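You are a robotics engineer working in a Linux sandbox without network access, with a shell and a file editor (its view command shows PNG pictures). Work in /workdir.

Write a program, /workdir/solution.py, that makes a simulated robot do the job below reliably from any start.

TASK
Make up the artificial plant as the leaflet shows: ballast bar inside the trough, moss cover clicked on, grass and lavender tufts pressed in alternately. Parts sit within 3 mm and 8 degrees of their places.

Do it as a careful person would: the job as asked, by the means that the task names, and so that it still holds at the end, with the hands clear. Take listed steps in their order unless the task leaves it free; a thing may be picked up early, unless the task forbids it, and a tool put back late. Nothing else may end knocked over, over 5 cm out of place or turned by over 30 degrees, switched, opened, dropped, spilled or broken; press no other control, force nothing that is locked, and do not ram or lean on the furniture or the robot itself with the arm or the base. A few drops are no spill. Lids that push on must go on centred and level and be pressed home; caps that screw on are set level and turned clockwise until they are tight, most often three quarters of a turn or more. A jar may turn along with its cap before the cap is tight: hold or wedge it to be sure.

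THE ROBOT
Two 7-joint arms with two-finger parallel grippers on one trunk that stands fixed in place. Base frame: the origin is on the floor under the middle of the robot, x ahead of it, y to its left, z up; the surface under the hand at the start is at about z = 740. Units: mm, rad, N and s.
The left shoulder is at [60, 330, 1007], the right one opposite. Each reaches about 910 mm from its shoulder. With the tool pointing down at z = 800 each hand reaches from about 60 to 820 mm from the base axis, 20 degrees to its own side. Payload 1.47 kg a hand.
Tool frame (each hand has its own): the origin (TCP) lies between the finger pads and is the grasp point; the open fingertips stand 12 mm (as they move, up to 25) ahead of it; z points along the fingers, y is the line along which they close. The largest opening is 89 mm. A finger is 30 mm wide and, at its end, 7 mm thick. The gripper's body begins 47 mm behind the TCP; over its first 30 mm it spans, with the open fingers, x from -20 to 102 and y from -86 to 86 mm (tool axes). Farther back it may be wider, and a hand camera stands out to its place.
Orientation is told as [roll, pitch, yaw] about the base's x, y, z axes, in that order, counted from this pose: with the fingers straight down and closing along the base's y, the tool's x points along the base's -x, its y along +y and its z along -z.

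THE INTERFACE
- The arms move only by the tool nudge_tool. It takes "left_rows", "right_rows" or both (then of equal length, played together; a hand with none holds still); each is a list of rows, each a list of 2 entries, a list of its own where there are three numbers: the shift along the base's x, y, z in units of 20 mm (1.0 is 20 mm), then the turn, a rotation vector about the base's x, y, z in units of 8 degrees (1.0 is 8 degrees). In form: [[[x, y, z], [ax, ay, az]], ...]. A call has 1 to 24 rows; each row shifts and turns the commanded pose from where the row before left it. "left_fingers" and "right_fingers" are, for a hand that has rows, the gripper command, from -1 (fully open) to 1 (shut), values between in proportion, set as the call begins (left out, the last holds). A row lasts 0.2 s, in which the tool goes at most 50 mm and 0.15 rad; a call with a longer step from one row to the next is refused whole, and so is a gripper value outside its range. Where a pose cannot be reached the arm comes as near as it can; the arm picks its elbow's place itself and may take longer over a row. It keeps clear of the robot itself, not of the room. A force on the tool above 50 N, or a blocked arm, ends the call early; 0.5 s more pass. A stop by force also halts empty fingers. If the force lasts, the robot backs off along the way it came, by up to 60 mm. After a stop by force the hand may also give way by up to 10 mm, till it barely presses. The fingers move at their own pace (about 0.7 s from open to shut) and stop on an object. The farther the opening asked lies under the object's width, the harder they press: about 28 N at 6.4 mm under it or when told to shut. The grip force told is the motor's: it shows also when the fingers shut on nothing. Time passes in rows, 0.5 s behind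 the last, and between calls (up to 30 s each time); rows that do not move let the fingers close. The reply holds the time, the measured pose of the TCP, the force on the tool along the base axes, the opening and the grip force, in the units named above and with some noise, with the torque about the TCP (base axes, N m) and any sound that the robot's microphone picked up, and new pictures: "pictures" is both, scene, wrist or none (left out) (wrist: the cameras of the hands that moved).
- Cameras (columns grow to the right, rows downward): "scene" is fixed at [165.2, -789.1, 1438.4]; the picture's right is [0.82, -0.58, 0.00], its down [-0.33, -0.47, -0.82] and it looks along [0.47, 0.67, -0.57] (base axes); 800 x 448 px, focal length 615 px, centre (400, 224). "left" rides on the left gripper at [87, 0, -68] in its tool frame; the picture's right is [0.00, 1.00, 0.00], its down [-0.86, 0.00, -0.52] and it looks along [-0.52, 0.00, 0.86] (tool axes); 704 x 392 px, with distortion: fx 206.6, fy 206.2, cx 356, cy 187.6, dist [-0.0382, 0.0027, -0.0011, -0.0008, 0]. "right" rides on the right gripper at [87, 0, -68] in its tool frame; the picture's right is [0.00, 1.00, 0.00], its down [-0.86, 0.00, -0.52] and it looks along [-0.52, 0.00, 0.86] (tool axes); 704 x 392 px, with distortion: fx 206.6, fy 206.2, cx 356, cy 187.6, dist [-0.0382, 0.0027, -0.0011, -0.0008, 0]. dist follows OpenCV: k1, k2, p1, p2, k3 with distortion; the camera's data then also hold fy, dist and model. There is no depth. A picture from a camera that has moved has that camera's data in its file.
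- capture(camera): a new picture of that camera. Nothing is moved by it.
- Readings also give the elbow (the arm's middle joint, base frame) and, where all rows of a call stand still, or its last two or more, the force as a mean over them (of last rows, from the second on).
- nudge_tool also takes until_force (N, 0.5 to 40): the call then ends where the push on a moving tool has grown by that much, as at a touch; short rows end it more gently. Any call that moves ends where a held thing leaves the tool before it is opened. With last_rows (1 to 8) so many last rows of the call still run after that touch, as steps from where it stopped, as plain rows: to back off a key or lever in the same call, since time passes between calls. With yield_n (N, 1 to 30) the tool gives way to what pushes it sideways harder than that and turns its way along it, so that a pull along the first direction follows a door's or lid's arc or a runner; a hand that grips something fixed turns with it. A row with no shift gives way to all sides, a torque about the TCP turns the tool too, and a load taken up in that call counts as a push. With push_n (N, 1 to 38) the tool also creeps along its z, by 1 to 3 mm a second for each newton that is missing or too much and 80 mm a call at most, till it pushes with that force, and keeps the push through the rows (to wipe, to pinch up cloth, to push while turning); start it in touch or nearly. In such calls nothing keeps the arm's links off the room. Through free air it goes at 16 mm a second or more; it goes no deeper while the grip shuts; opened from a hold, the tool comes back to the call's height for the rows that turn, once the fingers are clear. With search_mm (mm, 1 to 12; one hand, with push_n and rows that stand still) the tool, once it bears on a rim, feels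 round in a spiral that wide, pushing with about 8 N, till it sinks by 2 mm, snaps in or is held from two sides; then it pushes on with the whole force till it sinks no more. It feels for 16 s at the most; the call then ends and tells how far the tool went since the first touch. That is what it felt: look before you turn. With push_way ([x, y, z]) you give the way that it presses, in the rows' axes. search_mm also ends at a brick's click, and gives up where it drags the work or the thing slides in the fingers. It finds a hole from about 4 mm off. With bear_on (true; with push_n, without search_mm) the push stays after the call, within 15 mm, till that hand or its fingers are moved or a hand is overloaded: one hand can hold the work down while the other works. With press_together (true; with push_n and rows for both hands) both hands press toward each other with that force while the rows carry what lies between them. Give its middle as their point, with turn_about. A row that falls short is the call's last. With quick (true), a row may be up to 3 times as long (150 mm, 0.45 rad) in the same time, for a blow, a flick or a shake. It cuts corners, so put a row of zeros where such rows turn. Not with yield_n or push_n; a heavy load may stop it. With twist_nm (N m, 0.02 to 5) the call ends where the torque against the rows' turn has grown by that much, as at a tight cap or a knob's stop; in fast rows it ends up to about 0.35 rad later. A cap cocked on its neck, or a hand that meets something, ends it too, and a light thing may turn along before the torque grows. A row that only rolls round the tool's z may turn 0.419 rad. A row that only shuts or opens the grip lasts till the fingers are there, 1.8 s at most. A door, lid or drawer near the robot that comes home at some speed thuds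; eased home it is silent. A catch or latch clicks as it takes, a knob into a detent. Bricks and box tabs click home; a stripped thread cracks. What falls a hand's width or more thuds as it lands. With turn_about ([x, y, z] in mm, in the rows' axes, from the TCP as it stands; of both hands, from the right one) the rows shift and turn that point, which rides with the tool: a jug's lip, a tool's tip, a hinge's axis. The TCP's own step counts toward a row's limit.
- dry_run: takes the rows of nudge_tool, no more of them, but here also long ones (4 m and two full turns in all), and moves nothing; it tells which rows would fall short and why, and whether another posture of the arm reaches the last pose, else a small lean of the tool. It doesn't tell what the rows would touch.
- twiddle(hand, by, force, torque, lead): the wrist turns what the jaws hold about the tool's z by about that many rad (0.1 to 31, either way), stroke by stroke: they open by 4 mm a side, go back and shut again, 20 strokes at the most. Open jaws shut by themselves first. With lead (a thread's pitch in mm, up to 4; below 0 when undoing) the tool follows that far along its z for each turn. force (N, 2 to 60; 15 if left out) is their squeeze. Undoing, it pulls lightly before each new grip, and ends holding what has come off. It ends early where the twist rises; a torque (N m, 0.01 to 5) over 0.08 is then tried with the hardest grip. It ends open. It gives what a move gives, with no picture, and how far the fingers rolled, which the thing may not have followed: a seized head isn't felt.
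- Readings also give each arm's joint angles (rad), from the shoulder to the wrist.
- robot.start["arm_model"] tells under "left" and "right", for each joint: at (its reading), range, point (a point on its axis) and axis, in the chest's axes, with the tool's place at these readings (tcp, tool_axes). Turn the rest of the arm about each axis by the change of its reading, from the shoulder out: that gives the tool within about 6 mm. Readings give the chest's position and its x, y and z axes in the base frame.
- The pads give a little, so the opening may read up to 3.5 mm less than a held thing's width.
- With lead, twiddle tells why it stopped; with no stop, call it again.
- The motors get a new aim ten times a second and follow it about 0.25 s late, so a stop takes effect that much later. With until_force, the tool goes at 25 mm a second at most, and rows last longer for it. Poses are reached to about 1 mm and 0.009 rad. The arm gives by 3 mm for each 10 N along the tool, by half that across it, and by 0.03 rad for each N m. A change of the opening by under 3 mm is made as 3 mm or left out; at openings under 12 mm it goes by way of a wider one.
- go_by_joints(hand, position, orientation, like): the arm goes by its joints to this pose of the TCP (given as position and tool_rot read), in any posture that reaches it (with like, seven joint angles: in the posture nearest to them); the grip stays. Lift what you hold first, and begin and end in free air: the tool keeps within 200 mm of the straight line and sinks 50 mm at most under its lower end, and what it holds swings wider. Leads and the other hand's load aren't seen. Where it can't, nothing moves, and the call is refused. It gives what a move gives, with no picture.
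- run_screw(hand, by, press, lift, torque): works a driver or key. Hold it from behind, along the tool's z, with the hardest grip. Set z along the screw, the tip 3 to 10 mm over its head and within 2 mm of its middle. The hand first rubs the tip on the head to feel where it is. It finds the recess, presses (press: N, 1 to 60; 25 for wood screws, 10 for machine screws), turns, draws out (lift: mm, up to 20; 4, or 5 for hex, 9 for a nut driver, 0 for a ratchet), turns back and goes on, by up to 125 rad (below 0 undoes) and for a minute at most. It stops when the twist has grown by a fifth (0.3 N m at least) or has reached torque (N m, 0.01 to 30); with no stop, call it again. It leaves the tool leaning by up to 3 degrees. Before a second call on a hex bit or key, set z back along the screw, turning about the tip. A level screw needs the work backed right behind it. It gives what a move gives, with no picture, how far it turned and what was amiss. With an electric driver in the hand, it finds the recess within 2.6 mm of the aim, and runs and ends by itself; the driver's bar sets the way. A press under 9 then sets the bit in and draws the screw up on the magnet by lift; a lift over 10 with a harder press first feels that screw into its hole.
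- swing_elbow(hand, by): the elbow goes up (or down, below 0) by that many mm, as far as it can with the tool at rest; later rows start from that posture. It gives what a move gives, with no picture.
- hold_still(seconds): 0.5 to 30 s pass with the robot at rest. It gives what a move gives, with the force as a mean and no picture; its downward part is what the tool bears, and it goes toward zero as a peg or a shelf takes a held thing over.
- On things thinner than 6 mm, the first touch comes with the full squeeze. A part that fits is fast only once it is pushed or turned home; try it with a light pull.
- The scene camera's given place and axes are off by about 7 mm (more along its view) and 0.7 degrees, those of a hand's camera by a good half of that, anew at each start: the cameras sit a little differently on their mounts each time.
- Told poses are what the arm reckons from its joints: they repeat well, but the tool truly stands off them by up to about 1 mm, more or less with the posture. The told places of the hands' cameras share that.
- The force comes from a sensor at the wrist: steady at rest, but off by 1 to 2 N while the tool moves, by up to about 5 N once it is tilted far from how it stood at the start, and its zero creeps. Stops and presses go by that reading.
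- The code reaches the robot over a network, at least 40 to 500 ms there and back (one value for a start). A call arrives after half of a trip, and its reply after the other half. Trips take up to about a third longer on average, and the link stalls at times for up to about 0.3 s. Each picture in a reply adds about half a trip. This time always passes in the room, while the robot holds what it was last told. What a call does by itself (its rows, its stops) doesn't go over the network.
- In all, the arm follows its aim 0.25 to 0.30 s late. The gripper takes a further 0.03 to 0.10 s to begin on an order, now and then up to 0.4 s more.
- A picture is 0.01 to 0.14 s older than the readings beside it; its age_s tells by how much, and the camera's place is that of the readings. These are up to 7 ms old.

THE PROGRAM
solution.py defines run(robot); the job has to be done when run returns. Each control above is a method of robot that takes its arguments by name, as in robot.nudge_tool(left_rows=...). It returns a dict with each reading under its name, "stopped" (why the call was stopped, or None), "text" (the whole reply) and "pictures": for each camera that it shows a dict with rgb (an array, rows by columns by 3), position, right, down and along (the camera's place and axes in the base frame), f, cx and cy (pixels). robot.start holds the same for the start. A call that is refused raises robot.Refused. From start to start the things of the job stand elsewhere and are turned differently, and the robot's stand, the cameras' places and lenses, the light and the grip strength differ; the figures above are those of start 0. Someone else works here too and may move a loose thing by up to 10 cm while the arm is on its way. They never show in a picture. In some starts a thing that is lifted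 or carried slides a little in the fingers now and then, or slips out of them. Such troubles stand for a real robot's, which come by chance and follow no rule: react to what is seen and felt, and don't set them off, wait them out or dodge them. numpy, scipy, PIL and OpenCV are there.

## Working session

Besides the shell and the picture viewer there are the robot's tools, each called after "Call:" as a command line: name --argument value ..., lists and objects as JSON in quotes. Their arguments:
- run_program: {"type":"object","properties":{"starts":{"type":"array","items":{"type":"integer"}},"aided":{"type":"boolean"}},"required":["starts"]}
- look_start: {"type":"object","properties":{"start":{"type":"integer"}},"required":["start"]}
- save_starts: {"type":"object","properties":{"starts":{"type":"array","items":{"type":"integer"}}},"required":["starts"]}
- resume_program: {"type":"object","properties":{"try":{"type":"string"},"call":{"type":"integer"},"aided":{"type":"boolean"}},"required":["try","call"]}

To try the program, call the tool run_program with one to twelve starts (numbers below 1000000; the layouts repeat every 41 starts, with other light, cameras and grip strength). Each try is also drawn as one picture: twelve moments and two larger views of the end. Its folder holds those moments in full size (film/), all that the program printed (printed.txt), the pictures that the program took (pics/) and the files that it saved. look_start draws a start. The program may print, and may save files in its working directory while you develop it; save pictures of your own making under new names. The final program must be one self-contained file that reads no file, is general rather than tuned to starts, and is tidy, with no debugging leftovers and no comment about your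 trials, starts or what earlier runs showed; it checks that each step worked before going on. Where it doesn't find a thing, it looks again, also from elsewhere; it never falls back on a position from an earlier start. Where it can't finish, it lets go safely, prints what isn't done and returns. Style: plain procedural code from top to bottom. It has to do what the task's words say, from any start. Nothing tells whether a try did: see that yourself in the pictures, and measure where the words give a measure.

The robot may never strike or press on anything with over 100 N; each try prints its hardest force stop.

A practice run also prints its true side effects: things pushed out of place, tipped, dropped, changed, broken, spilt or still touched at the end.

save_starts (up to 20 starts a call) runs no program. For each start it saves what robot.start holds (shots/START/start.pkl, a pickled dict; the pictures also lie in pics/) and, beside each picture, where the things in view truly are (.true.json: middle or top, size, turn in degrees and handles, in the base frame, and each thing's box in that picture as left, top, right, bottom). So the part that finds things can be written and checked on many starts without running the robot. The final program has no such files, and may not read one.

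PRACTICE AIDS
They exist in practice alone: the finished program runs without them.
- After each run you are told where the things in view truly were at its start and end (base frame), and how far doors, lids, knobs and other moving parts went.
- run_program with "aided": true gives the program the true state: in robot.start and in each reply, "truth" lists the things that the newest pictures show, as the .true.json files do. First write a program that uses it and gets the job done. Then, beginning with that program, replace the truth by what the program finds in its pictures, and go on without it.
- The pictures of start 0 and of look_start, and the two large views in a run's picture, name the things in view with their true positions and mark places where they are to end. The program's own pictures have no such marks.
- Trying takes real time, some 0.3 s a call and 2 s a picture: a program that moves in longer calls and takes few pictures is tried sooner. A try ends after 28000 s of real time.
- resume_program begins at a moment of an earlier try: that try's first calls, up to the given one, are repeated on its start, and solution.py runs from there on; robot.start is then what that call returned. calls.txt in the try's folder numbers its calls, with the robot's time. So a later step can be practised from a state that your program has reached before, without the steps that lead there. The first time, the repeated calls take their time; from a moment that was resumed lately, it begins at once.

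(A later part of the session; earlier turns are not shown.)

Call:
run_program --starts '[127,128,129,130,131,132,133,134,135,136,137,138]'

```text
start 127: the program ran to its end; ended at 1017 s after 578 calls; force stops 0; side effects: none; picture: runs/029_start127/film.png
truly, at the start (base frame, mm): plant trough middle [616.0, -120.0, 765.0], turned 5.0 degrees; ballast bar middle [555.0, -430.0, 754.0], turned 152.0 degrees; moss cover middle [573.0, -264.0, 748.0], turned 11.0 degrees; grass tuft middle [458.0, 4.0, 753.0], turned 145.0 degrees; lavender tuft middle [709.0, 58.0, 753.0], turned -128.0 degrees; grass tuft middle [453.0, 294.0, 753.0], turned -145.0 degrees; lavender tuft middle [410.0, 112.0, 753.0], turned 177.0 degrees; grass tuft middle [547.0, 5.0, 753.0], turned -3.0 degrees; lavender tuft middle [654.0, -23.0, 753.0], turned -76.0 degrees; grass tuft middle [693.0, 377.0, 753.0], turned -57.0 degrees
truly, at the end (base frame, mm): plant trough middle [542.0, -281.0, 765.0], turned 30.0 degrees; moss cover middle [542.0, -281.0, 791.0], turned 30.0 degrees; grass tuft middle [508.0, -300.0, 832.0], turned -80.0 degrees; lavender tuft middle [474.0, -319.0, 832.0], turned -45.0 degrees; grass tuft middle [440.0, -339.0, 832.0], turned -70.0 degrees; lavender tuft middle [542.0, -281.0, 832.0], turned -105.0 degrees; grass tuft middle [576.0, -261.0, 832.0], turned -46.0 degrees; lavender tuft middle [610.0, -242.0, 832.0], turned -60.0 degrees; grass tuft middle [643.0, -222.0, 832.0], turned 135.0 degrees; tuft rack middle [671.0, 237.0, 748.0], turned -98.0 degrees
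truly, parts that move: light switch rocker turns from -7 (shut) to 7 (open) degrees: 7 at the start, 7 to 7 on the way, 7 at the end
The plant is made up.

start 128: the program ran to its end; ended at 2132 s after 1181 calls; force stops 0; side effects: none; picture: runs/029_start128/film.png
truly, at the start (base frame, mm): plant trough middle [591.0, -148.0, 765.0], turned -91.0 degrees; ballast bar middle [451.0, -555.0, 754.0], turned -6.0 degrees; moss cover middle [524.0, -414.0, 748.0], turned -176.0 degrees; grass tuft middle [627.0, 205.0, 761.0], turned 67.0 degrees; lavender tuft middle [406.0, -77.0, 753.0], turned -120.0 degrees; grass tuft middle [498.0, -16.0, 753.0], turned 172.0 degrees; lavender tuft middle [680.0, -47.0, 753.0], turned -30.0 degrees; grass tuft middle [335.0, 26.0, 753.0], turned 91.0 degrees; lavender tuft middle [743.0, 141.0, 753.0], turned -59.0 degrees; grass tuft middle [440.0, -146.0, 753.0], turned 92.0 degrees; tuft rack middle [565.0, 164.0, 748.0], turned -91.0 degrees; leaflet middle [848.0, -170.0, 873.0], turned -92.0 degrees
truly, at the end (base frame, mm): plant trough middle [583.0, -420.0, 765.0], turned -90.0 degrees; moss cover middle [583.0, -420.0, 791.0], turned -90.0 degrees; grass tuft middle [582.0, -303.0, 832.0], turned 21.0 degrees; lavender tuft middle [583.0, -498.0, 832.0], turned 136.0 degrees; grass tuft middle [583.0, -537.0, 832.0], turned 179.0 degrees; lavender tuft middle [582.0, -342.0, 832.0], turned -75.0 degrees; grass tuft middle [583.0, -381.0, 832.0], turned -140.0 degrees; lavender tuft middle [583.0, -420.0, 832.0], turned -164.0 degrees; grass tuft middle [583.0, -459.0, 832.0], turned -175.0 degrees; tuft rack middle [565.0, 164.0, 748.0], turned -91.0 degrees
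Setback: the trough has been moved.
Setback: the cover slipped out of the right hand.
Setback: the tuft does not sit well in the right hand.
Setback: the grass slipped out of the left hand.
Setback: the fingers did not shut on the grass.
Setback: the fingers did not shut on the grass.
Setback: the fingers did not shut on the grass.
Setback: the fingers did not shut on the grass.
Setback: the fingers did not shut on the grass.
Setback: the fingers did not shut on the grass.
Setback: the fingers did not shut on the grass.
Setback: the lavender slipped out of the left hand.
Setback: the tuft does not sit well in the right hand.
Setback: the fingers did not shut on the grass.
The plant is made up.

start 129: the program ran to its end; ended at 1860 s after 1124 calls; force stops 0; side effects: none; picture: runs/029_start129/film.png
truly, at the start (base frame, mm): plant trough middle [624.0, -184.0, 765.0], turned -156.0 degrees; ballast bar middle [711.0, -440.0, 754.0], turned -20.0 degrees; moss cover middle [671.0, -345.0, 748.0], turned -180.0 degrees; grass tuft middle [537.0, 292.0, 753.0], turned 174.0 degrees; lavender tuft middle [466.0, 102.0, 753.0], turned 48.0 degrees; grass tuft middle [437.0, -43.0, 753.0], turned -33.0 degrees; lavender tuft middle [686.0, 376.0, 753.0], turned 73.0 degrees; grass tuft middle [537.0, 226.0, 764.0], turned -37.0 degrees; lavender tuft middle [371.0, 174.0, 753.0], turned -106.0 degrees; grass tuft middle [734.0, 134.0, 753.0], turned 109.0 degrees; tuft rack middle [600.0, 195.0, 748.0], turned -90.0 degrees
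truly, at the end (base frame, mm): plant trough middle [543.0, -199.0, 765.0], turned -151.0 degrees; moss cover middle [543.0, -199.0, 791.0], turned -151.0 degrees; grass tuft middle [645.0, -142.0, 832.0], turned 110.0 degrees; lavender tuft middle [543.0, -199.0, 832.0], turned -45.0 degrees; grass tuft middle [441.0, -257.0, 832.0], turned 109.0 degrees; lavender tuft middle [475.0, -238.0, 832.0], turned -80.0 degrees; grass tuft middle [577.0, -180.0, 832.0], turned -16.0 degrees; lavender tuft middle [611.0, -161.0, 832.0], turned 138.0 degrees; grass tuft middle [509.0, -218.0, 832.0], turned 152.0 degrees; tuft rack middle [601.0, 194.0, 748.0], turned -90.0 degrees
truly, parts that move: light switch rocker turns from -7 (shut) to 7 (open) degrees: 7 at the start, 7 to 7 on the way, 7 at the end
Setback: the bar slipped out of the right hand.
Setback: the fingers did not shut on the bar.
Setback: the socket is out of reach.
Setback: the grass slipped out of the right hand.
Setback: the grass slipped out of the right hand.
Setback: the grass slipped out of the left hand.
Setback: the grass slipped out of the left hand.
Setback: the tuft does not sit well in the right hand.
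Setback: the grass slipped out of the right hand.
Setback: the lavender slipped out of the left hand.
The plant is made up.

start 130: the program ran to its end; ended at 1359 s after 741 calls; force stops 0; side effects: none; picture: runs/029_start130/film.png
truly, at the start (base frame, mm): plant trough middle [499.0, -186.0, 765.0], turned -10.0 degrees; ballast bar middle [471.0, -532.0, 754.0], turned -69.0 degrees; moss cover middle [505.0, -333.0, 748.0], turned 18.0 degrees; grass tuft middle [648.0, 306.0, 753.0], turned -112.0 degrees; lavender tuft middle [487.0, -43.0, 753.0], turned -130.0 degrees; grass tuft middle [632.0, 63.0, 753.0], turned -160.0 degrees; lavender tuft middle [369.0, 236.0, 759.0], turned -129.0 degrees; grass tuft middle [601.0, -86.0, 753.0], turned -127.0 degrees; lavender tuft middle [727.0, 190.0, 753.0], turned 107.0 degrees; grass tuft middle [512.0, 179.0, 753.0], turned 175.0 degrees; tuft rack middle [447.0, 166.0, 748.0], turned -79.0 degrees; leaflet middle [857.0, -143.0, 873.0], turned -88.0 degrees
truly, at the end (base frame, mm): plant trough middle [502.0, -185.0, 765.0], turned -11.0 degrees; moss cover middle [502.0, -185.0, 791.0], turned -11.0 degrees; grass tuft middle [617.0, -206.0, 832.0], turned -115.0 degrees; lavender tuft middle [502.0, -185.0, 832.0], turned -86.0 degrees; grass tuft middle [541.0, -192.0, 832.0], turned -114.0 degrees; lavender tuft middle [426.0, -170.0, 832.0], turned -20.0 degrees; grass tuft middle [464.0, -178.0, 832.0], turned -147.0 degrees; lavender tuft middle [579.0, -199.0, 832.0], turned -145.0 degrees; grass tuft middle [387.0, -163.0, 832.0], turned -114.0 degrees; tuft rack middle [447.0, 166.0, 748.0], turned -79.0 degrees
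truly, parts that move: light switch rocker turns from -7 (shut) to 7 (open) degrees: 7 at the start, 7 to 7 on the way, 7 at the end
Setback: the bar slipped out of the right hand.
Setback: the fingers did not shut on the cover.
Setback: the tuft does not sit well in the right hand.
The plant is made up.

start 131: the program ran to its end; ended at 1222 s after 714 calls; force stops 0; side effects: none; picture: runs/029_start131/film.png
truly, at the start (base frame, mm): plant trough middle [553.0, -51.0, 765.0], turned -89.0 degrees; ballast bar middle [536.0, -361.0, 754.0], turned -9.0 degrees; moss cover middle [459.0, -274.0, 748.0], turned -178.0 degrees; grass tuft middle [386.0, 50.0, 753.0], turned -19.0 degrees; lavender tuft middle [625.0, -74.0, 753.0], turned 37.0 degrees; grass tuft middle [426.0, 149.0, 753.0], turned 97.0 degrees; lavender tuft middle [681.0, 168.0, 753.0], turned -177.0 degrees; grass tuft middle [663.0, 440.0, 753.0], turned -70.0 degrees; lavender tuft middle [636.0, 283.0, 753.0], turned -104.0 degrees; grass tuft middle [355.0, 365.0, 753.0], turned -67.0 degrees; tuft rack middle [550.0, 245.0, 748.0], turned -90.0 degrees
truly, at the end (base frame, mm): plant trough middle [542.0, -359.0, 765.0], turned -90.0 degrees; moss cover middle [542.0, -359.0, 791.0], turned -90.0 degrees; grass tuft middle [542.0, -398.0, 832.0], turned -160.0 degrees; lavender tuft middle [543.0, -437.0, 832.0], turned -163.0 degrees; grass tuft middle [543.0, -476.0, 832.0], turned 136.0 degrees; lavender tuft middle [542.0, -359.0, 832.0], turned -177.0 degrees; grass tuft middle [542.0, -320.0, 832.0], turned 15.0 degrees; lavender tuft middle [542.0, -281.0, 832.0], turned -107.0 degrees; grass tuft middle [542.0, -242.0, 832.0], turned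 17.0 degrees; tuft rack middle [550.0, 245.0, 748.0], turned -90.0 degrees
truly, parts that move: light switch rocker turns from -7 (shut) to 7 (open) degrees: 7 at the start, 7 to 7 on the way, 7 at the end
Setback: the tuft does not sit well in the right hand.
The plant is made up.

start 132: the program ran to its end; ended at 1165 s after 629 calls; force stops 0; side effects: none; picture: runs/029_start132/film.png
truly, at the start (base frame, mm): plant trough middle [524.0, -64.0, 765.0], turned 166.0 degrees; ballast bar middle [559.0, -373.0, 754.0], turned 143.0 degrees; moss cover middle [503.0, -231.0, 748.0], turned 9.0 degrees; grass tuft middle [395.0, 398.0, 753.0], turned -34.0 degrees; lavender tuft middle [641.0, 134.0, 753.0], turned 47.0 degrees; grass tuft middle [375.0, 163.0, 753.0], turned 151.0 degrees; lavender tuft middle [581.0, 473.0, 753.0], turned -168.0 degrees; grass tuft middle [387.0, 294.0, 753.0], turned -110.0 degrees; lavender tuft middle [464.0, 73.0, 753.0], turned 159.0 degrees; grass tuft middle [519.0, 77.0, 753.0], turned 102.0 degrees; tuft rack middle [550.0, 295.0, 748.0], turned -90.0 degrees; leaflet middle [809.0, 109.0, 873.0], turned -90.0 degrees
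truly, at the end (base frame, mm): plant trough middle [562.0, -259.0, 765.0], turned 180.0 degrees; moss cover middle [562.0, -259.0, 791.0], turned 180.0 degrees; grass tuft middle [445.0, -259.0, 832.0], turned -52.0 degrees; lavender tuft middle [562.0, -259.0, 832.0], turned -143.0 degrees; grass tuft middle [523.0, -259.0, 832.0], turned -104.0 degrees; lavender tuft middle [640.0, -260.0, 832.0], turned -75.0 degrees; grass tuft middle [601.0, -260.0, 832.0], turned -64.0 degrees; lavender tuft middle [484.0, -259.0, 832.0], turned -105.0 degrees; grass tuft middle [679.0, -260.0, 832.0], turned -163.0 degrees; tuft rack middle [550.0, 295.0, 748.0], turned -90.0 degrees
truly, parts that move: light switch rocker turns from -7 (shut) to 7 (open) degrees: 7 at the start, 7 to 7 on the way, 7 at the end
Setback: the cover has shifted in the fingers.
Setback: the lavender slipped out of the left hand.
The plant is made up.

start 133: the program ran to its end; ended at 664 s after 422 calls; force stops 0; side effects: none; picture: runs/029_start133/film.png
truly, at the start (base frame, mm): plant trough middle [609.0, -183.0, 765.0], turned -1.0 degrees; ballast bar middle [774.0, -422.0, 754.0], turned -2.0 degrees; moss cover middle [518.0, -316.0, 748.0], turned -178.0 degrees; grass tuft middle [527.0, -34.0, 753.0], turned 1.0 degrees; lavender tuft middle [426.0, 226.0, 753.0], turned 60.0 degrees; grass tuft middle [587.0, 380.0, 753.0], turned 73.0 degrees; lavender tuft middle [750.0, 184.0, 753.0], turned -18.0 degrees; grass tuft middle [702.0, -98.0, 753.0], turned 129.0 degrees; lavender tuft middle [587.0, -72.0, 753.0], turned -4.0 degrees; grass tuft middle [682.0, 20.0, 753.0], turned -179.0 degrees; tuft rack middle [600.0, 195.0, 748.0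], turned -90.0 degrees
truly, at the end (base frame, mm): plant trough middle [609.0, -183.0, 765.0], turned -1.0 degrees; ballast bar middle [662.0, -442.0, 754.0], turned -60.0 degrees; moss cover middle [479.0, -480.0, 748.0], turned 121.0 degrees; grass tuft middle [527.0, -34.0, 753.0], turned 1.0 degrees; lavender tuft middle [426.0, 226.0, 753.0], turned 60.0 degrees; grass tuft middle [587.0, 380.0, 753.0], turned 73.0 degrees; lavender tuft middle [750.0, 184.0, 753.0], turned -18.0 degrees; grass tuft middle [702.0, -98.0, 753.0], turned 129.0 degrees; lavender tuft middle [587.0, -72.0, 753.0], turned -4.0 degrees; grass tuft middle [682.0, 20.0, 753.0], turned -179.0 degrees; tuft rack middle [600.0, 195.0, 748.0], turned -90.0 degrees
Setback: something is in the way of the fingers at the cover.
Setback: the bar has shifted in the fingers.
Setback: the bar has shifted in the fingers.
Setback: the bar has shifted in the fingers.
Setback: the bar has shifted in the fingers.
Setback: the bar has shifted in the fingers.
Setback: the bar has shifted in the fingers.
Not done: the bar, the cover and the tufts.

start 134: the program ran to its end; ended at 1053 s after 637 calls; force stops 0; side effects: none; picture: runs/029_start134/film.png
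truly, at the start (base frame, mm): plant trough middle [477.0, 91.0, 765.0], turned 168.0 degrees; ballast bar middle [564.0, -327.0, 754.0], turned -172.0 degrees; moss cover middle [529.0, -200.0, 748.0], turned -178.0 degrees; grass tuft middle [702.0, 140.0, 753.0], turned 68.0 degrees; lavender tuft middle [630.0, -38.0, 753.0], turned -38.0 degrees; grass tuft middle [727.0, 311.0, 760.0], turned 96.0 degrees; lavender tuft middle [586.0, 260.0, 763.0], turned -98.0 degrees; grass tuft middle [470.0, -36.0, 753.0], turned -107.0 degrees; lavender tuft middle [477.0, 382.0, 753.0], turned 110.0 degrees; grass tuft middle [392.0, 176.0, 753.0], turned 89.0 degrees; tuft rack middle [660.0, 321.0, 748.0], turned -104.0 degrees
truly, at the end (base frame, mm): plant trough middle [543.0, -280.0, 765.0], turned 150.0 degrees; moss cover middle [543.0, -280.0, 791.0], turned -30.0 degrees; grass tuft middle [510.0, -261.0, 832.0], turned -134.0 degrees; lavender tuft middle [611.0, -319.0, 832.0], turned -168.0 degrees; grass tuft middle [442.0, -222.0, 832.0], turned -99.0 degrees; lavender tuft middle [476.0, -242.0, 832.0], turned -118.0 degrees; grass tuft middle [645.0, -338.0, 832.0], turned -137.0 degrees; lavender tuft middle [543.0, -280.0, 832.0], turned -125.0 degrees; grass tuft middle [577.0, -300.0, 832.0], turned -90.0 degrees; tuft rack middle [660.0, 321.0, 748.0], turned -104.0 degrees
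Setback: the fingers did not shut on the grass.
The plant is made up.

start 135: the program ran to its end; ended at 444 s after 266 calls; force stops 0; side effects: none; picture: runs/029_start135/film.png
truly, at the start (base frame, mm): plant trough middle [601.0, -91.0, 765.0], turned -19.0 degrees; ballast bar middle [558.0, -372.0, 754.0], turned -17.0 degrees; moss cover middle [534.0, -276.0, 748.0], turned -1.0 degrees; grass tuft middle [551.0, 110.0, 753.0], turned 115.0 degrees; lavender tuft middle [596.0, 297.0, 760.0], turned 54.0 degrees; grass tuft middle [705.0, 141.0, 753.0], turned -162.0 degrees; lavender tuft middle [419.0, 55.0, 753.0], turned -139.0 degrees; grass tuft middle [728.0, 372.0, 753.0], turned -116.0 degrees; lavender tuft middle [391.0, 216.0, 753.0], turned -159.0 degrees; grass tuft middle [447.0, 329.0, 758.0], turned -95.0 degrees; tuft rack middle [536.0, 268.0, 748.0], turned -83.0 degrees
truly, at the end (base frame, mm): plant trough middle [601.0, -91.0, 765.0], turned -19.0 degrees; ballast bar middle [562.0, -440.0, 754.0], turned 179.0 degrees; moss cover middle [518.0, -240.0, 748.0], turned 0.0 degrees; grass tuft middle [551.0, 110.0, 753.0], turned 115.0 degrees; lavender tuft middle [596.0, 297.0, 760.0], turned 54.0 degrees; grass tuft middle [705.0, 141.0, 753.0], turned -162.0 degrees; lavender tuft middle [419.0, 55.0, 753.0], turned -139.0 degrees; grass tuft middle [728.0, 372.0, 753.0], turned -116.0 degrees; lavender tuft middle [391.0, 216.0, 753.0], turned -159.0 degrees; grass tuft middle [447.0, 329.0, 758.0], turned -95.0 degrees; tuft rack middle [536.0, 268.0, 748.0], turned -83.0 degrees
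Setback: the bar has shifted in the fingers.
Setback: the bar has shifted in the fingers.
Setback: the bar slipped out of the right hand.
Setback: the bar has shifted in the fingers.
Setback: the bar has shifted in the fingers.
Setback: something is in the way of the fingers at the bar.
Setback: the bar has shifted in the fingers.
Not done: the bar, the cover and the tufts.

start 136: the program ran to its end; ended at 1386 s after 730 calls; force stops 0; side effects: none; picture: runs/029_start136/film.png
truly, at the start (base frame, mm): plant trough middle [610.0, -80.0, 765.0], turned -90.0 degrees; ballast bar middle [680.0, -451.0, 754.0], turned 174.0 degrees; moss cover middle [546.0, -345.0, 748.0], turned 180.0 degrees; grass tuft middle [421.0, 275.0, 753.0], turned 153.0 degrees; lavender tuft middle [723.0, 17.0, 753.0], turned 74.0 degrees; grass tuft middle [401.0, 10.0, 753.0], turned -172.0 degrees; lavender tuft middle [717.0, -109.0, 753.0], turned 17.0 degrees; grass tuft middle [657.0, 164.0, 753.0], turned 52.0 degrees; lavender tuft middle [536.0, 33.0, 753.0], turned 5.0 degrees; grass tuft middle [410.0, 92.0, 761.0], turned -79.0 degrees; tuft rack middle [475.0, 110.0, 748.0], turned -92.0 degrees
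truly, at the end (base frame, mm): plant trough middle [573.0, -339.0, 765.0], turned -91.0 degrees; moss cover middle [573.0, -339.0, 791.0], turned 89.0 degrees; grass tuft middle [575.0, -222.0, 832.0], turned 10.0 degrees; lavender tuft middle [572.0, -417.0, 832.0], turned 46.0 degrees; grass tuft middle [574.0, -300.0, 834.0], turned -37.0 degrees; lavender tuft middle [573.0, -339.0, 832.0], turned 170.0 degrees; grass tuft middle [572.0, -456.0, 832.0], turned 177.0 degrees; lavender tuft middle [574.0, -261.0, 832.0], turned 13.0 degrees; grass tuft middle [573.0, -378.0, 832.0], turned 178.0 degrees
Setback: the lavender does not snap in.
The plant is made up.

start 137: the program ran to its end; ended at 1732 s after 937 calls; force stops 0; side effects: none; picture: runs/029_start137/film.png
truly, at the start (base frame, mm): plant trough middle [610.0, -124.0, 765.0], turned -171.0 degrees; ballast bar middle [560.0, -479.0, 754.0], turned 100.0 degrees; moss cover middle [569.0, -290.0, 748.0], turned 9.0 degrees; grass tuft middle [626.0, 279.0, 790.0], turned 90.0 degrees; lavender tuft middle [434.0, 113.0, 753.0], turned -115.0 degrees; grass tuft middle [542.0, 322.0, 753.0], turned -29.0 degrees; lavender tuft middle [541.0, 3.0, 753.0], turned -13.0 degrees; grass tuft middle [723.0, 271.0, 753.0], turned -100.0 degrees; lavender tuft middle [676.0, 357.0, 753.0], turned -66.0 degrees; grass tuft middle [745.0, 62.0, 753.0], turned -155.0 degrees; tuft rack middle [600.0, 195.0, 748.0], turned -90.0 degrees
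truly, at the end (base frame, mm): plant trough middle [542.0, -217.0, 765.0], turned -150.0 degrees; moss cover middle [542.0, -217.0, 791.0], turned 30.0 degrees; grass tuft middle [644.0, -159.0, 832.0], turned 17.0 degrees; lavender tuft middle [474.0, -256.0, 832.0], turned -45.0 degrees; grass tuft middle [441.0, -275.0, 832.0], turned -15.0 degrees; lavender tuft middle [542.0, -217.0, 832.0], turned 75.0 degrees; grass tuft middle [508.0, -236.0, 832.0], turned -45.0 degrees; lavender tuft middle [610.0, -178.0, 832.0], turned -77.0 degrees; grass tuft middle [576.0, -198.0, 832.0], turned -16.0 degrees; tuft rack middle [600.0, 195.0, 748.0], turned -90.0 degrees
Setback: the cover slipped out of the right hand.
Setback: the tuft does not sit well in the right hand.
Setback: the lavender slipped out of the right hand.
Setback: the lavender slipped out of the left hand.
Setback: the lavender slipped out of the right hand.
The plant is made up.

start 138: the program ran to its end; ended at 1259 s after 715 calls; force stops 0; side effects: none; picture: runs/029_start138/film.png
truly, at the start (base frame, mm): plant trough middle [560.0, -30.0, 765.0], turned -90.0 degrees; ballast bar middle [512.0, -363.0, 754.0], turned -30.0 degrees; moss cover middle [536.0, -233.0, 748.0], turned -3.0 degrees; grass tuft middle [678.0, 405.0, 753.0], turned -109.0 degrees; lavender tuft middle [463.0, 63.0, 753.0], turned 117.0 degrees; grass tuft middle [458.0, -84.0, 753.0], turned 87.0 degrees; lavender tuft middle [677.0, -22.0, 753.0], turned -166.0 degrees; grass tuft middle [621.0, 297.0, 753.0], turned -53.0 degrees; lavender tuft middle [488.0, 273.0, 760.0], turned -124.0 degrees; grass tuft middle [705.0, 103.0, 753.0], turned -71.0 degrees; tuft rack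 middle [550.0, 245.0, 748.0], turned -90.0 degrees
truly, at the end (base frame, mm): plant trough middle [573.0, -363.0, 765.0], turned -87.0 degrees; moss cover middle [573.0, -363.0, 791.0], turned -87.0 degrees; grass tuft middle [579.0, -480.0, 832.0], turned 168.0 degrees; lavender tuft middle [577.0, -441.0, 832.0], turned -161.0 degrees; grass tuft middle [575.0, -402.0, 832.0], turned -170.0 degrees; lavender tuft middle [573.0, -363.0, 832.0], turned 138.0 degrees; grass tuft middle [567.0, -246.0, 834.0], turned 83.0 degrees; lavender tuft middle [569.0, -285.0, 832.0], turned -57.0 degrees; grass tuft middle [571.0, -324.0, 834.0], turned -7.0 degrees; tuft rack middle [550.0, 245.0, 748.0], turned -90.0 degrees
Setback: the bar has shifted in the fingers.
The plant is made up.
```

```bash
cd /workdir && for s in 136 138; do echo == $s; grep -E "STEP plant|feel|pushed|press|pull|Setback|socket|check|inspect|stopped" runs/029_start$s/notes.txt | cut -c1-170; done
```

```text
== 136
124 feel [0. 0. 0.] [-1.09 -0.64  6.6 ]
126 press 27 ['heard: snap'] [610.1 -78.  811. ] [-8.9, -3.0, 26.1]
220 STEP plant (0,) 0
302 inspect [-2.06 -1.25 64.37] [ 1.44 -1.9  19.51] 3 None
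312 socket 0 [0.15 1.54 0.  ] [0, 1, 2, 3] 0.18
320 feel [0. 0. 0.] [-0.01 -1.    0.62]
322   pushed [ 0.14 -1.19  8.96]
324 press 17 ['heard: snap'] [ 578.7 -455.4  853.1] [-4.3, -0.1, 16.1]
330 STEP plant (2,) 0
417 inspect [-5.55 -0.48 63.59] [-0.11 -2.25 18.96] 3 None
426 socket 2 [-0.04  0.24  0.  ] [1, 2, 3, 4, 5] 0.10
436 feel [ 0.64 -1.01  0.12] [-0.12 -0.46  7.09]
438 press 17 ['heard: snap'] [ 578.7 -378.2  852.3] [-6.1, -1.0, 17.9]
444 STEP plant (4,) 0
531 inspect [-5.74 -1.1  63.63] [ 0.66 -2.58 19.11] 3 None
541 socket 4 [0.03 0.22 0.  ] [1, 3, 4, 5] 0.19
548 feel [ 0.67 -0.89  0.13] [ 1.27 -1.25 -0.96]
550   pushed [ 1.14 -0.75 -0.8 ]
555 feel [0.69 1.71 0.04] [ 0.96  2.05 -0.91]
560 feel [2.91 0.4  0.41] [ 2.89  0.44 -0.99]
565 feel [ 2.89 -2.2   0.49] [ 2.95 -2.86 -0.77]
569 feel [ 0.66 -3.49  0.21] [ 0.36 -2.85 -1.04]
574 feel [-1.56 -2.18 -0.15] [-0.98 -2.65 -1.54]
580 feel [-1.54  0.42 -0.24] [-2.54  1.44  7.29]
582 press 17 [] [ 584.8 -304.2  853. ] [-5.9, 2.7, 16.4]
585 press 24 [] [ 587.5 -304.3  852.2] [-5.8, 2.5, 24.2]
587 press 32 [] [ 588.6 -304.2  851.6] [-7.6, 1.9, 31.1]
589 pull -31.30 -0.10
592 pull -15.40 -0.30
595 pull -5.30 0.00
598 pull -1.90 0.20
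601 pull 0.30 0.40
603 pull 1.80 0.60
608 STEP plant (6,) 0
701 inspect [-2.41 -1.24 66.2 ] [ 0.89 -2.01 21.33] 3 None
710 socket 6 [-1.25  3.27  0.  ] [3, 5, 6] 0.31
720 feel [ 0.03 -0.26  0.01] [-0.99  0.21  9.21]
723 press 17 ['heard: snap'] [ 577.1 -226.   854.3] [-6.6, -0.4, 16.5]
728 STEP plant (1,) 0
818 inspect [-2.94 -1.49 66.83] [ 2.26 -2.35 22.14] 3 None
827 socket 1 [-0.01 -0.57  0.  ] [1, 3] 0.12
839 feel [-0.05 -0.19 -0.  ] [-0.89 -0.62  5.13]
841   pushed [-0.37 -1.64  8.63]
844 press 17 [] [ 576.9 -414.6  856.6] [-4.5, -0.3, 16.4]
846 press 24 [] [ 577.9 -415.1  856. ] [-6.7, -0.4, 23.7]
848 press 32 [] [ 582.6 -415.4  853.5] [-3.3, -1.3, 31.0]
850 pull -31.10 -0.10
854 pull -15.80 0.20
857 pull -7.60 0.00
860 pull -3.80 1.10
862 pull -1.60 1.10
865 pull -2.30 2.00
867 pull 0.30 2.10
870 pull 0.10 4.10
872 pull 0.10 4.80
874 pull 0.10 6.80
874 Setback: the lavender does not snap in
928 STEP plant (1,) 1
1012 inspect [-2.7  -0.44 66.49] [ 0.52 -1.95 21.63] 3 None
1022 socket 1 [-0.4  -0.29  0.  ] [1, 3] 0.14
1034 feel [-0.05 -0.19  0.  ] [-0.33 -0.45  6.47]
1036   pushed [ 0.14 -1.66  9.46]
1038 press 17 ['heard: snap'] [ 570.2 -416.4  855.4] [-3.7, -0.6, 16.7]
1044 STEP plant (3,) 0
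1173 inspect [-4.04 -1.   67.14] [-0.32 -2.34 22.32] 3 None
1182 socket 3 [0.32 0.24 0.  ] [3, 5] 0.10
1193 feel [ 0.11 -0.52  0.02] [-0.41 -0.83  6.3 ]
1196   pushed [ 0.15 -1.96  9.  ]
1198 press 17 [] [ 570.7 -338.6  856.8] [-3.5, -1.0, 17.0]
1200 press 24 ['heard: snap'] [ 572.3 -338.9  855.9] [-5.5, -1.4, 23.8]
1207 STEP plant (5,) 0
1330 inspect [-1.36 -2.37 70.78] [-1.55 -0.66 25.81] 3 None
1340 socket 5 [ 0.23 -0.31  0.  ] [5] 0.00
1351 feel [ 0.24 -0.79 -0.03] [-0.04  0.14  1.12]
1353   pushed [0.51 0.7  9.85]
1356 press 17 ['heard: snap'] [ 573.8 -259.   859.6] [-5.1, -1.5, 16.7]
1362 STEP check_planted () 0
1372 check 0 0.97
1372 check 2 0.89
1372 check 4 0.97
1372 check 6 0.74
1372 check 1 0.58
1372 check 3 0.78
1372 check 5 0.97
== 138
66 Setback: the bar has shifted in the fingers
190 feel [0. 0. 0.] [-0.53 -1.11  3.1 ]
192   pushed [-0.73 -1.71  7.  ]
194 press 27 ['heard: snap'] [559.7 -30.4 810.5] [-8.4, -6.1, 25.3]
277 STEP plant (0,) 0
353 inspect [-1.47 -1.04 63.1 ] [ 4.48 -1.89 18.5 ] 3 None
362 socket 0 [-1.01 -0.71  0.  ] [0, 1, 2, 3] 0.20
370 feel [0. 0. 0.] [-0.83 -1.15  0.93]
372   pushed [-0.35 -1.73  7.97]
374 press 17 [] [ 577.9 -470.7  852.8] [-2.7, 0.3, 17.3]
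376 press 24 ['heard: snap'] [ 578.6 -472.7  852.1] [-4.6, 0.0, 23.7]
382 STEP plant (2,) 0
472 inspect [-1.82  0.1  65.06] [ 1.19 -1.78 20.2 ] 3 None
481 socket 2 [0.02 0.39 0.  ] [1, 2, 3, 4, 5, 6] 0.19
489 feel [ 0.53 -1.44  0.1 ] [-0.36 -1.63  8.06]
492 press 17 ['heard: snap'] [ 578.2 -398.6  854.1] [-4.0, -1.5, 16.1]
497 STEP plant (4,) 0
609 inspect [-4.47  0.33 63.07] [ 1.93 -1.98 18.59] 3 None
619 socket 4 [ 0.35 -0.12  0.  ] [1, 3, 4, 5] 0.20
626 feel [ 0.37 -1.67  0.14] [ 0.42 -1.9  -1.77]
628   pushed [ 0.12 -1.39 -1.73]
632 feel [0.39 0.93 0.01] [ 1.64  0.9  -1.74]
637 feel [ 2.61 -0.37  0.39] [ 2.61 -0.8  -1.51]
641 feel [ 2.59 -2.97  0.53] [ 2.72 -3.21 -1.57]
646 feel [ 0.35 -4.26  0.27] [ 0.73 -4.31 -1.8 ]
650 feel [-1.87 -2.96 -0.12] [-1.3  -3.08 -1.75]
655 feel [-1.85 -0.36 -0.25] [-1.84 -0.7  -2.15]
659 feel [ 0.41  3.33 -0.11] [ 0.94  3.8  -1.78]
664 feel [3.31 2.37 0.35] [ 3.82  2.69 -1.42]
668 feel [ 5.09 -0.13  0.74] [ 4.38 -0.5  -1.17]
673 feel [ 5.06 -3.22  0.89] [ 5.44 -3.6  -0.85]
678 feel [ 3.24 -5.71  0.76] [ 3.66 -5.4  -1.12]
682 feel [ 0.32 -6.66  0.39] [ 0.46 -6.69 -1.41]
686 feel [-2.58 -5.7  -0.07] [-2.75 -5.8  -2.22]
691 feel [-4.35 -3.2  -0.46] [-3.75 -3.79 -2.27]
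696 feel [-4.32 -0.11 -0.62] [-4.71 -0.19 -2.59]
701 feel [-2.5   2.38 -0.48] [-2.92  1.97  6.76]
704 press 17 [] [ 584.1 -327.1  853.4] [-6.5, 0.6, 17.8]
706 press 24 [] [ 586.8 -326.8  852.1] [-5.7, 1.4, 24.0]
708 press 32 [] [ 588.3 -326.8  851.2] [-7.3, 1.8, 31.0]
709 pull -31.20 0.00
713 pull -14.40 -0.10
716 pull -4.90 0.00
718 pull -2.90 0.10
720 pull -1.00 0.60
723 pull -0.20 0.90
725 pull 1.60 1.80
730 STEP plant (6,) 0
849 inspect [-2.86 -0.92 63.55] [ 4.82 -2.09 19.22] 3 None
858 socket 6 [-1.99  3.86  0.  ] [3, 5, 6] 0.33
865 feel [-0.31 -0.68 -0.04] [-0.08 -0.73 -1.87]
867   pushed [-2.19  1.02  7.78]
869 press 17 [] [ 576.7 -252.5  853. ] [-3.8, 0.4, 16.2]
872 press 24 [] [ 578.  -251.6  852.6] [-4.8, 0.9, 23.5]
874 press 32 [] [ 580.8 -251.   851.6] [-4.8, 0.9, 31.0]
875 pull -31.50 0.00
879 pull -15.30 0.00
881 pull -6.60 0.20
884 pull -3.90 1.00
886 pull -2.00 1.20
889 pull 0.60 2.10
891 pull 1.90 2.40
896 STEP plant (1,) 0
981 inspect [ 0.27 -0.9  67.72] [ 0.24 -1.01 22.72] 3 None
990 socket 1 [-2.09  2.14  0.  ] [1, 3, 5] 0.29
1001 feel [-0.43 -0.33  0.  ] [ 0.08 -0.69  0.92]
1003   pushed [ 0.62 -1.35  9.12]
1006 press 17 ['heard: snap'] [ 576.3 -442.2  856.8] [-4.9, -0.3, 16.5]
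1011 STEP plant (3,) 0
1099 inspect [-0.77 -0.72 73.64] [ 0.74 -1.47 28.68] 3 None
1108 socket 3 [-0.09  0.47  0.  ] [3, 5] 0.06
1119 feel [-0.23 -0.53  0.  ] [ 0.1  -1.13  7.43]
1121 press 17 ['heard: snap'] [ 571.6 -362.9  862.8] [-4.1, -2.1, 15.9]
1126 STEP plant (5,) 0
1207 inspect [ 2.76 -0.76 65.51] [ 2.7  -0.84 20.51] 3 None
1216 socket 5 [ 0.4  -0.21  0.  ] [5] 0.00
1227 feel [-0.14 -0.64  0.  ] [ 0.15 -0.52  1.12]
1229   pushed [0.42 0.4  9.31]
1231 press 17 ['heard: snap'] [ 570.  -287.6  854.7] [-4.4, -0.2, 18.2]
1237 STEP check_planted () 0
1246 check 0 0.94
1246 check 2 0.86
1246 check 4 0.98
1246 check 6 0.87
1246 check 1 0.79
1246 check 3 0.66
1246 check 5 1.00
```

```bash
cd /workdir && for s in 133 135; do echo == $s; grep -E "in hand|grasp|Setback|calibrate|touch|put down|measure right <bar" runs/029_start$s/notes.txt | cut -c1-170; done; grep -h "in hand" runs/02[4-9]*/notes.txt | grep None | awk '{print}' | cut -c1-80 | head -60
```

```text
== 133
21 STEP calibrate ('right', 'cover') 0
43 calibrate right [-3.61 -4.51 -0.85  0.   -0.01 -0.  ] 18 0.17 <cover [ 518.1 -314.6  747.3] h1.5>
59 touch [ 0.54  0.46 12.04]
59 Setback: something is in the way of the fingers at the cover
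112 grasp right cover 58.40 [ 0.18 -0.02 -0.75]
121 put down right <cover [ 500. -480.  757.] h-60.0> 0.10
131 measure right <bar [ 772.3 -420.4  768. ] h177.6> 0.60 29.81 None None
133 measure right <bar [ 784.1 -421.2  768. ] h177.4> 0.81 11.89 None None
144 grasp right bar 30.00 [0.66 0.39 0.33]
151 put down right <bar [ 660. -440.  768.] h120.0> 0.10
163 measure right <bar [ 655.3 -429.1  768. ] h119.5> 0.82 11.96 None None
175 grasp right bar 30.00 [-0.11 -0.55  0.07]
178 in hand [-2.46 -0.47  0.85] 3.64 0.56 None None
178 Setback: the bar has shifted in the fingers
191 put down right <bar [ 660. -440.  768.] h120.0> -0.10
232 grasp right cover 58.00 [1.77 0.17 2.93]
238 put down right <cover [ 480. -480.  757.] h-60.0> -6.81
249 measure right <bar [ 660.6 -438.1  768. ] h119.8> 0.81 5.34 None None
260 grasp right bar 30.00 [-0.68  0.02  0.07]
263 in hand [-1.92 -0.3   3.17] 2.29 0.55 None None
263 Setback: the bar has shifted in the fingers
276 put down right <bar [ 660. -440.  768.] h120.0> 0.20
320 grasp right cover 58.00 [1.69 0.29 3.01]
326 put down right <cover [ 480. -480.  757.] h-60.0> -6.61
338 measure right <bar [ 661.5 -439.8  768. ] h120.0> 0.81 5.45 None None
348 grasp right bar 30.00 [-0.13  0.61 -0.73]
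352 in hand [-2.85 -0.41  0.61] 3.37 0.54 None None
352 Setback: the bar has shifted in the fingers
364 put down right <bar [ 660. -440.  768.] h120.0> 0.20
410 grasp right cover 58.00 [ 1.37 -0.51  2.68]
416 put down right <cover [ 480. -480.  757.] h-60.0> -6.73
425 measure right <bar [ 662.1 -440.1  768. ] h120.1> 0.61 12.63 None None
436 grasp right bar 30.00 [ 0.07  0.09 -0.03]
442 put down right <bar [ 660. -440.  768.] h120.0> -0.20
453 measure right <bar [ 661.3 -439.8  768. ] h119.8> 0.82 1.59 None None
463 grasp right bar 30.00 [ 0.28 -0.06 -0.23]
467 in hand [-2.72 -0.44  0.81] 3.34 0.53 None None
467 Setback: the bar has shifted in the fingers
480 put down right <bar [ 660. -440.  768.] h120.0> -0.00
521 grasp right cover 58.00 [ 1.22 -0.71  2.87]
527 put down right <cover [ 480. -480.  757.] h-60.0> -7.32
539 measure right <bar [ 666.8 -450.   768. ] h120.0> 0.81 11.16 None None
550 grasp right bar 30.00 [-0.   -0.09 -0.73]
555 in hand [-1.54 -0.48  2.57] 2.71 0.33 None None
555 Setback: the bar has shifted in the fingers
567 put down right <bar [ 660. -440.  768.] h120.0> -0.10
614 grasp right cover 58.40 [-0.6  -0.52 -0.55]
620 put down right <cover [ 480. -480.  757.] h-60.0> 0.10
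630 measure right <bar [ 655.9 -429.2  768. ] h119.9> 0.82 4.98 None None
641 grasp right bar 30.00 [ 0.49  0.65 -0.53]
644 in hand [-1.33 -0.55  2.28] 2.50 0.55 None None
644 Setback: the bar has shifted in the fingers
656 put down right <bar [ 660. -440.  768.] h120.0> -0.10
== 135
23 STEP calibrate ('right', 'cover') 0
50 calibrate right [ 2.99 -6.33 -1.57 -0.   -0.01 -0.  ] 18 0.17 <cover [ 535.3 -276.1  748.3] h178.7>
68 grasp right cover 58.00 [ 1.04 -0.02  1.61]
74 put down right <cover [ 520. -240.  757.] h180.0> -4.86
87 measure right <bar [ 557.8 -371.8  768. ] h163.1> 0.83 2.78 None None
98 grasp right bar 30.00 [-0.62 -0.43 -0.23]
102 in hand [-2.17  0.33 -5.78] 2.81 0.77 None None
102 Setback: the bar has shifted in the fingers
116 put down right <bar [ 560. -420.  768.] h180.0> 0.10
157 measure right <bar [ 560. -421.  768.] h-179.7> 0.83 6.98 None None
168 grasp right bar 30.00 [ 0.28 -0.13 -0.83]
172 in hand [-2.04  0.32 -8.68] 1.08 0.92 None None
172 Setback: the bar has shifted in the fingers
181 Setback: the bar slipped out of the right hand
221 measure right <bar [ 559.4 -413.4  768. ] h-1.0> 0.81 5.52 None None
232 grasp right bar 30.00 [-0.34  0.05 -0.23]
239 in hand [ 0.03 -0.04 -9.56] 0.60 0.85 None None
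239 Setback: the bar has shifted in the fingers
254 put down right <bar [ 560. -480.  768.] h150.0> 0.30
292 measure right <bar [ 557.6 -480.   768. ] h149.8> 0.83 5.80 None None
303 grasp right bar 30.00 [ 1.1  -0.17 -0.73]
308 in hand [-1.89  0.01 -3.67] 2.31 0.60 None None
308 Setback: the bar has shifted in the fingers
323 put down right <bar [ 560. -440.  768.] h180.0> 0.10
362 measure right <bar [ 560.9 -441.8  768. ] h179.9> 0.71 9.12 None None
371 touch [ 0.69 -0.15 10.27]
371 Setback: something is in the way of the fingers at the bar
409 measure right <bar [ 577.7 -388.3  768. ] h178.9> 0.83 4.56 None None
420 grasp right bar 30.00 [ 0.14  0.24 -0.23]
424 in hand [-2.23  0.13 -4.49] 2.99 0.73 None None
424 Setback: the bar has shifted in the fingers
437 put down right <bar [ 560. -440.  768.] h180.0> -0.30
118 in hand [-2.15 -0.47 -0.76] 0.19 0.84 None None
73 in hand [-0.83 -0.16 -0.42] 0.82 0.91 None None
72 in hand [ 0.63 -1.33  0.19] 0.37 0.88 None None
78 in hand [ 2.51  1.28 -0.86] 0.11 0.86 None None
99 in hand [-1.09  0.94 -0.77] 0.37 0.85 None None
62 in hand [ 0.91  0.33 -0.79] 0.09 0.90 None None
57 in hand [ 0.77 -0.56 -1.11] 0.15 0.87 None None
67 in hand [-0.18  1.02  0.18] 0.11 0.93 None None
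64 in hand [ 0.52  1.57 -0.56] 0.49 0.92 None None
124 in hand [ 0.05 -1.48 -0.21] 0.81 0.90 None None
68 in hand [-1.52  1.02 -0.27] 0.20 0.92 None None
173 in hand [ 0.93 -0.68 -0.67] 0.05 0.87 None None
65 in hand [ 4.7   0.85 -0.25] 0.42 0.86 None None
136 in hand [-1.08  1.01 -0.13] 0.62 0.83 None None
78 in hand [ 0.46  0.05 -0.26] 0.39 0.92 None None
69 in hand [-0.36  0.88 -1.11] 0.10 0.93 None None
131 in hand [-0.42  0.99  0.64] 1.15 0.87 None None
120 in hand [-2.98  0.1  -0.91] 0.05 0.93 None None
276 in hand [ 2.33  0.05 -1.38] 0.10 0.95 None None
121 in hand [ 0.16 -0.23 -0.5 ] 0.00 0.88 None None
76 in hand [ 0.32 -0.74  0.13] 0.45 0.94 None None
65 in hand [ 1.53 -1.31 -0.8 ] 0.67 0.87 None None
155 in hand [ 4.41  0.02 -1.53] 11.04 0.14 None None
298 in hand [-0.77  0.65 -0.05] 0.44 0.87 None None
79 in hand [-0.8   1.17 -1.37] 0.67 0.87 None None
78 in hand [-1.21 -0.28 -0.72] 0.30 0.94 None None
74 in hand [ 0.03 -0.57 -3.99] 0.25 0.92 None None
149 in hand [ 0.46 -1.13 -0.97] 0.15 0.89 None None
71 in hand [-0.95 -1.8  -0.14] 0.18 0.85 None None
104 in hand [0.45 0.87 0.77] 0.29 0.86 None None
78 in hand [ 0.03 -0.08 -0.01] 0.06 0.91 None None
66 in hand [ 1.39 -1.05 -0.52] 0.51 0.89 None None
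67 in hand [-0.77 -0.56 -0.28] 0.07 0.93 None None
75 in hand [-1.6  -0.11  0.46] 1.39 0.88 None None
152 in hand [ 0.55  0.05 -0.55] 0.44 0.84 None None
166 in hand [ 1.09  0.22 -0.05] 0.37 0.85 None None
129 in hand [ 0.29 -0.27 -1.36] 0.16 0.84 None None
62 in hand [ 0.98 -1.48 -1.42] 0.23 0.91 None None
72 in hand [ 0.08  0.1  -0.09] 0.34 0.91 None None
178 in hand [-2.46 -0.47  0.85] 3.64 0.56 None None
263 in hand [-1.92 -0.3   3.17] 2.29 0.55 None None
352 in hand [-2.85 -0.41  0.61] 3.37 0.54 None None
467 in hand [-2.72 -0.44  0.81] 3.34 0.53 None None
555 in hand [-1.54 -0.48  2.57] 2.71 0.33 None None
644 in hand [-1.33 -0.55  2.28] 2.50 0.55 None None
96 in hand [ 1.58 -1.11 -0.5 ] 1.11 0.61 None None
102 in hand [-2.17  0.33 -5.78] 2.81 0.77 None None
172 in hand [-2.04  0.32 -8.68] 1.08 0.92 None None
239 in hand [ 0.03 -0.04 -9.56] 0.60 0.85 None None
308 in hand [-1.89  0.01 -3.67] 2.31 0.60 None None
424 in hand [-2.23  0.13 -4.49] 2.99 0.73 None None
71 in hand [-0.52  1.19 -0.04] 0.50 0.86 None None
72 in hand [ 0.32 -0.51 -0.49] 0.19 0.94 None None
66 in hand [-3.04  0.49 -0.46] 5.52 0.35 None None
141 in hand [-0.16  1.33 -1.02] 0.08 0.70 None None
```

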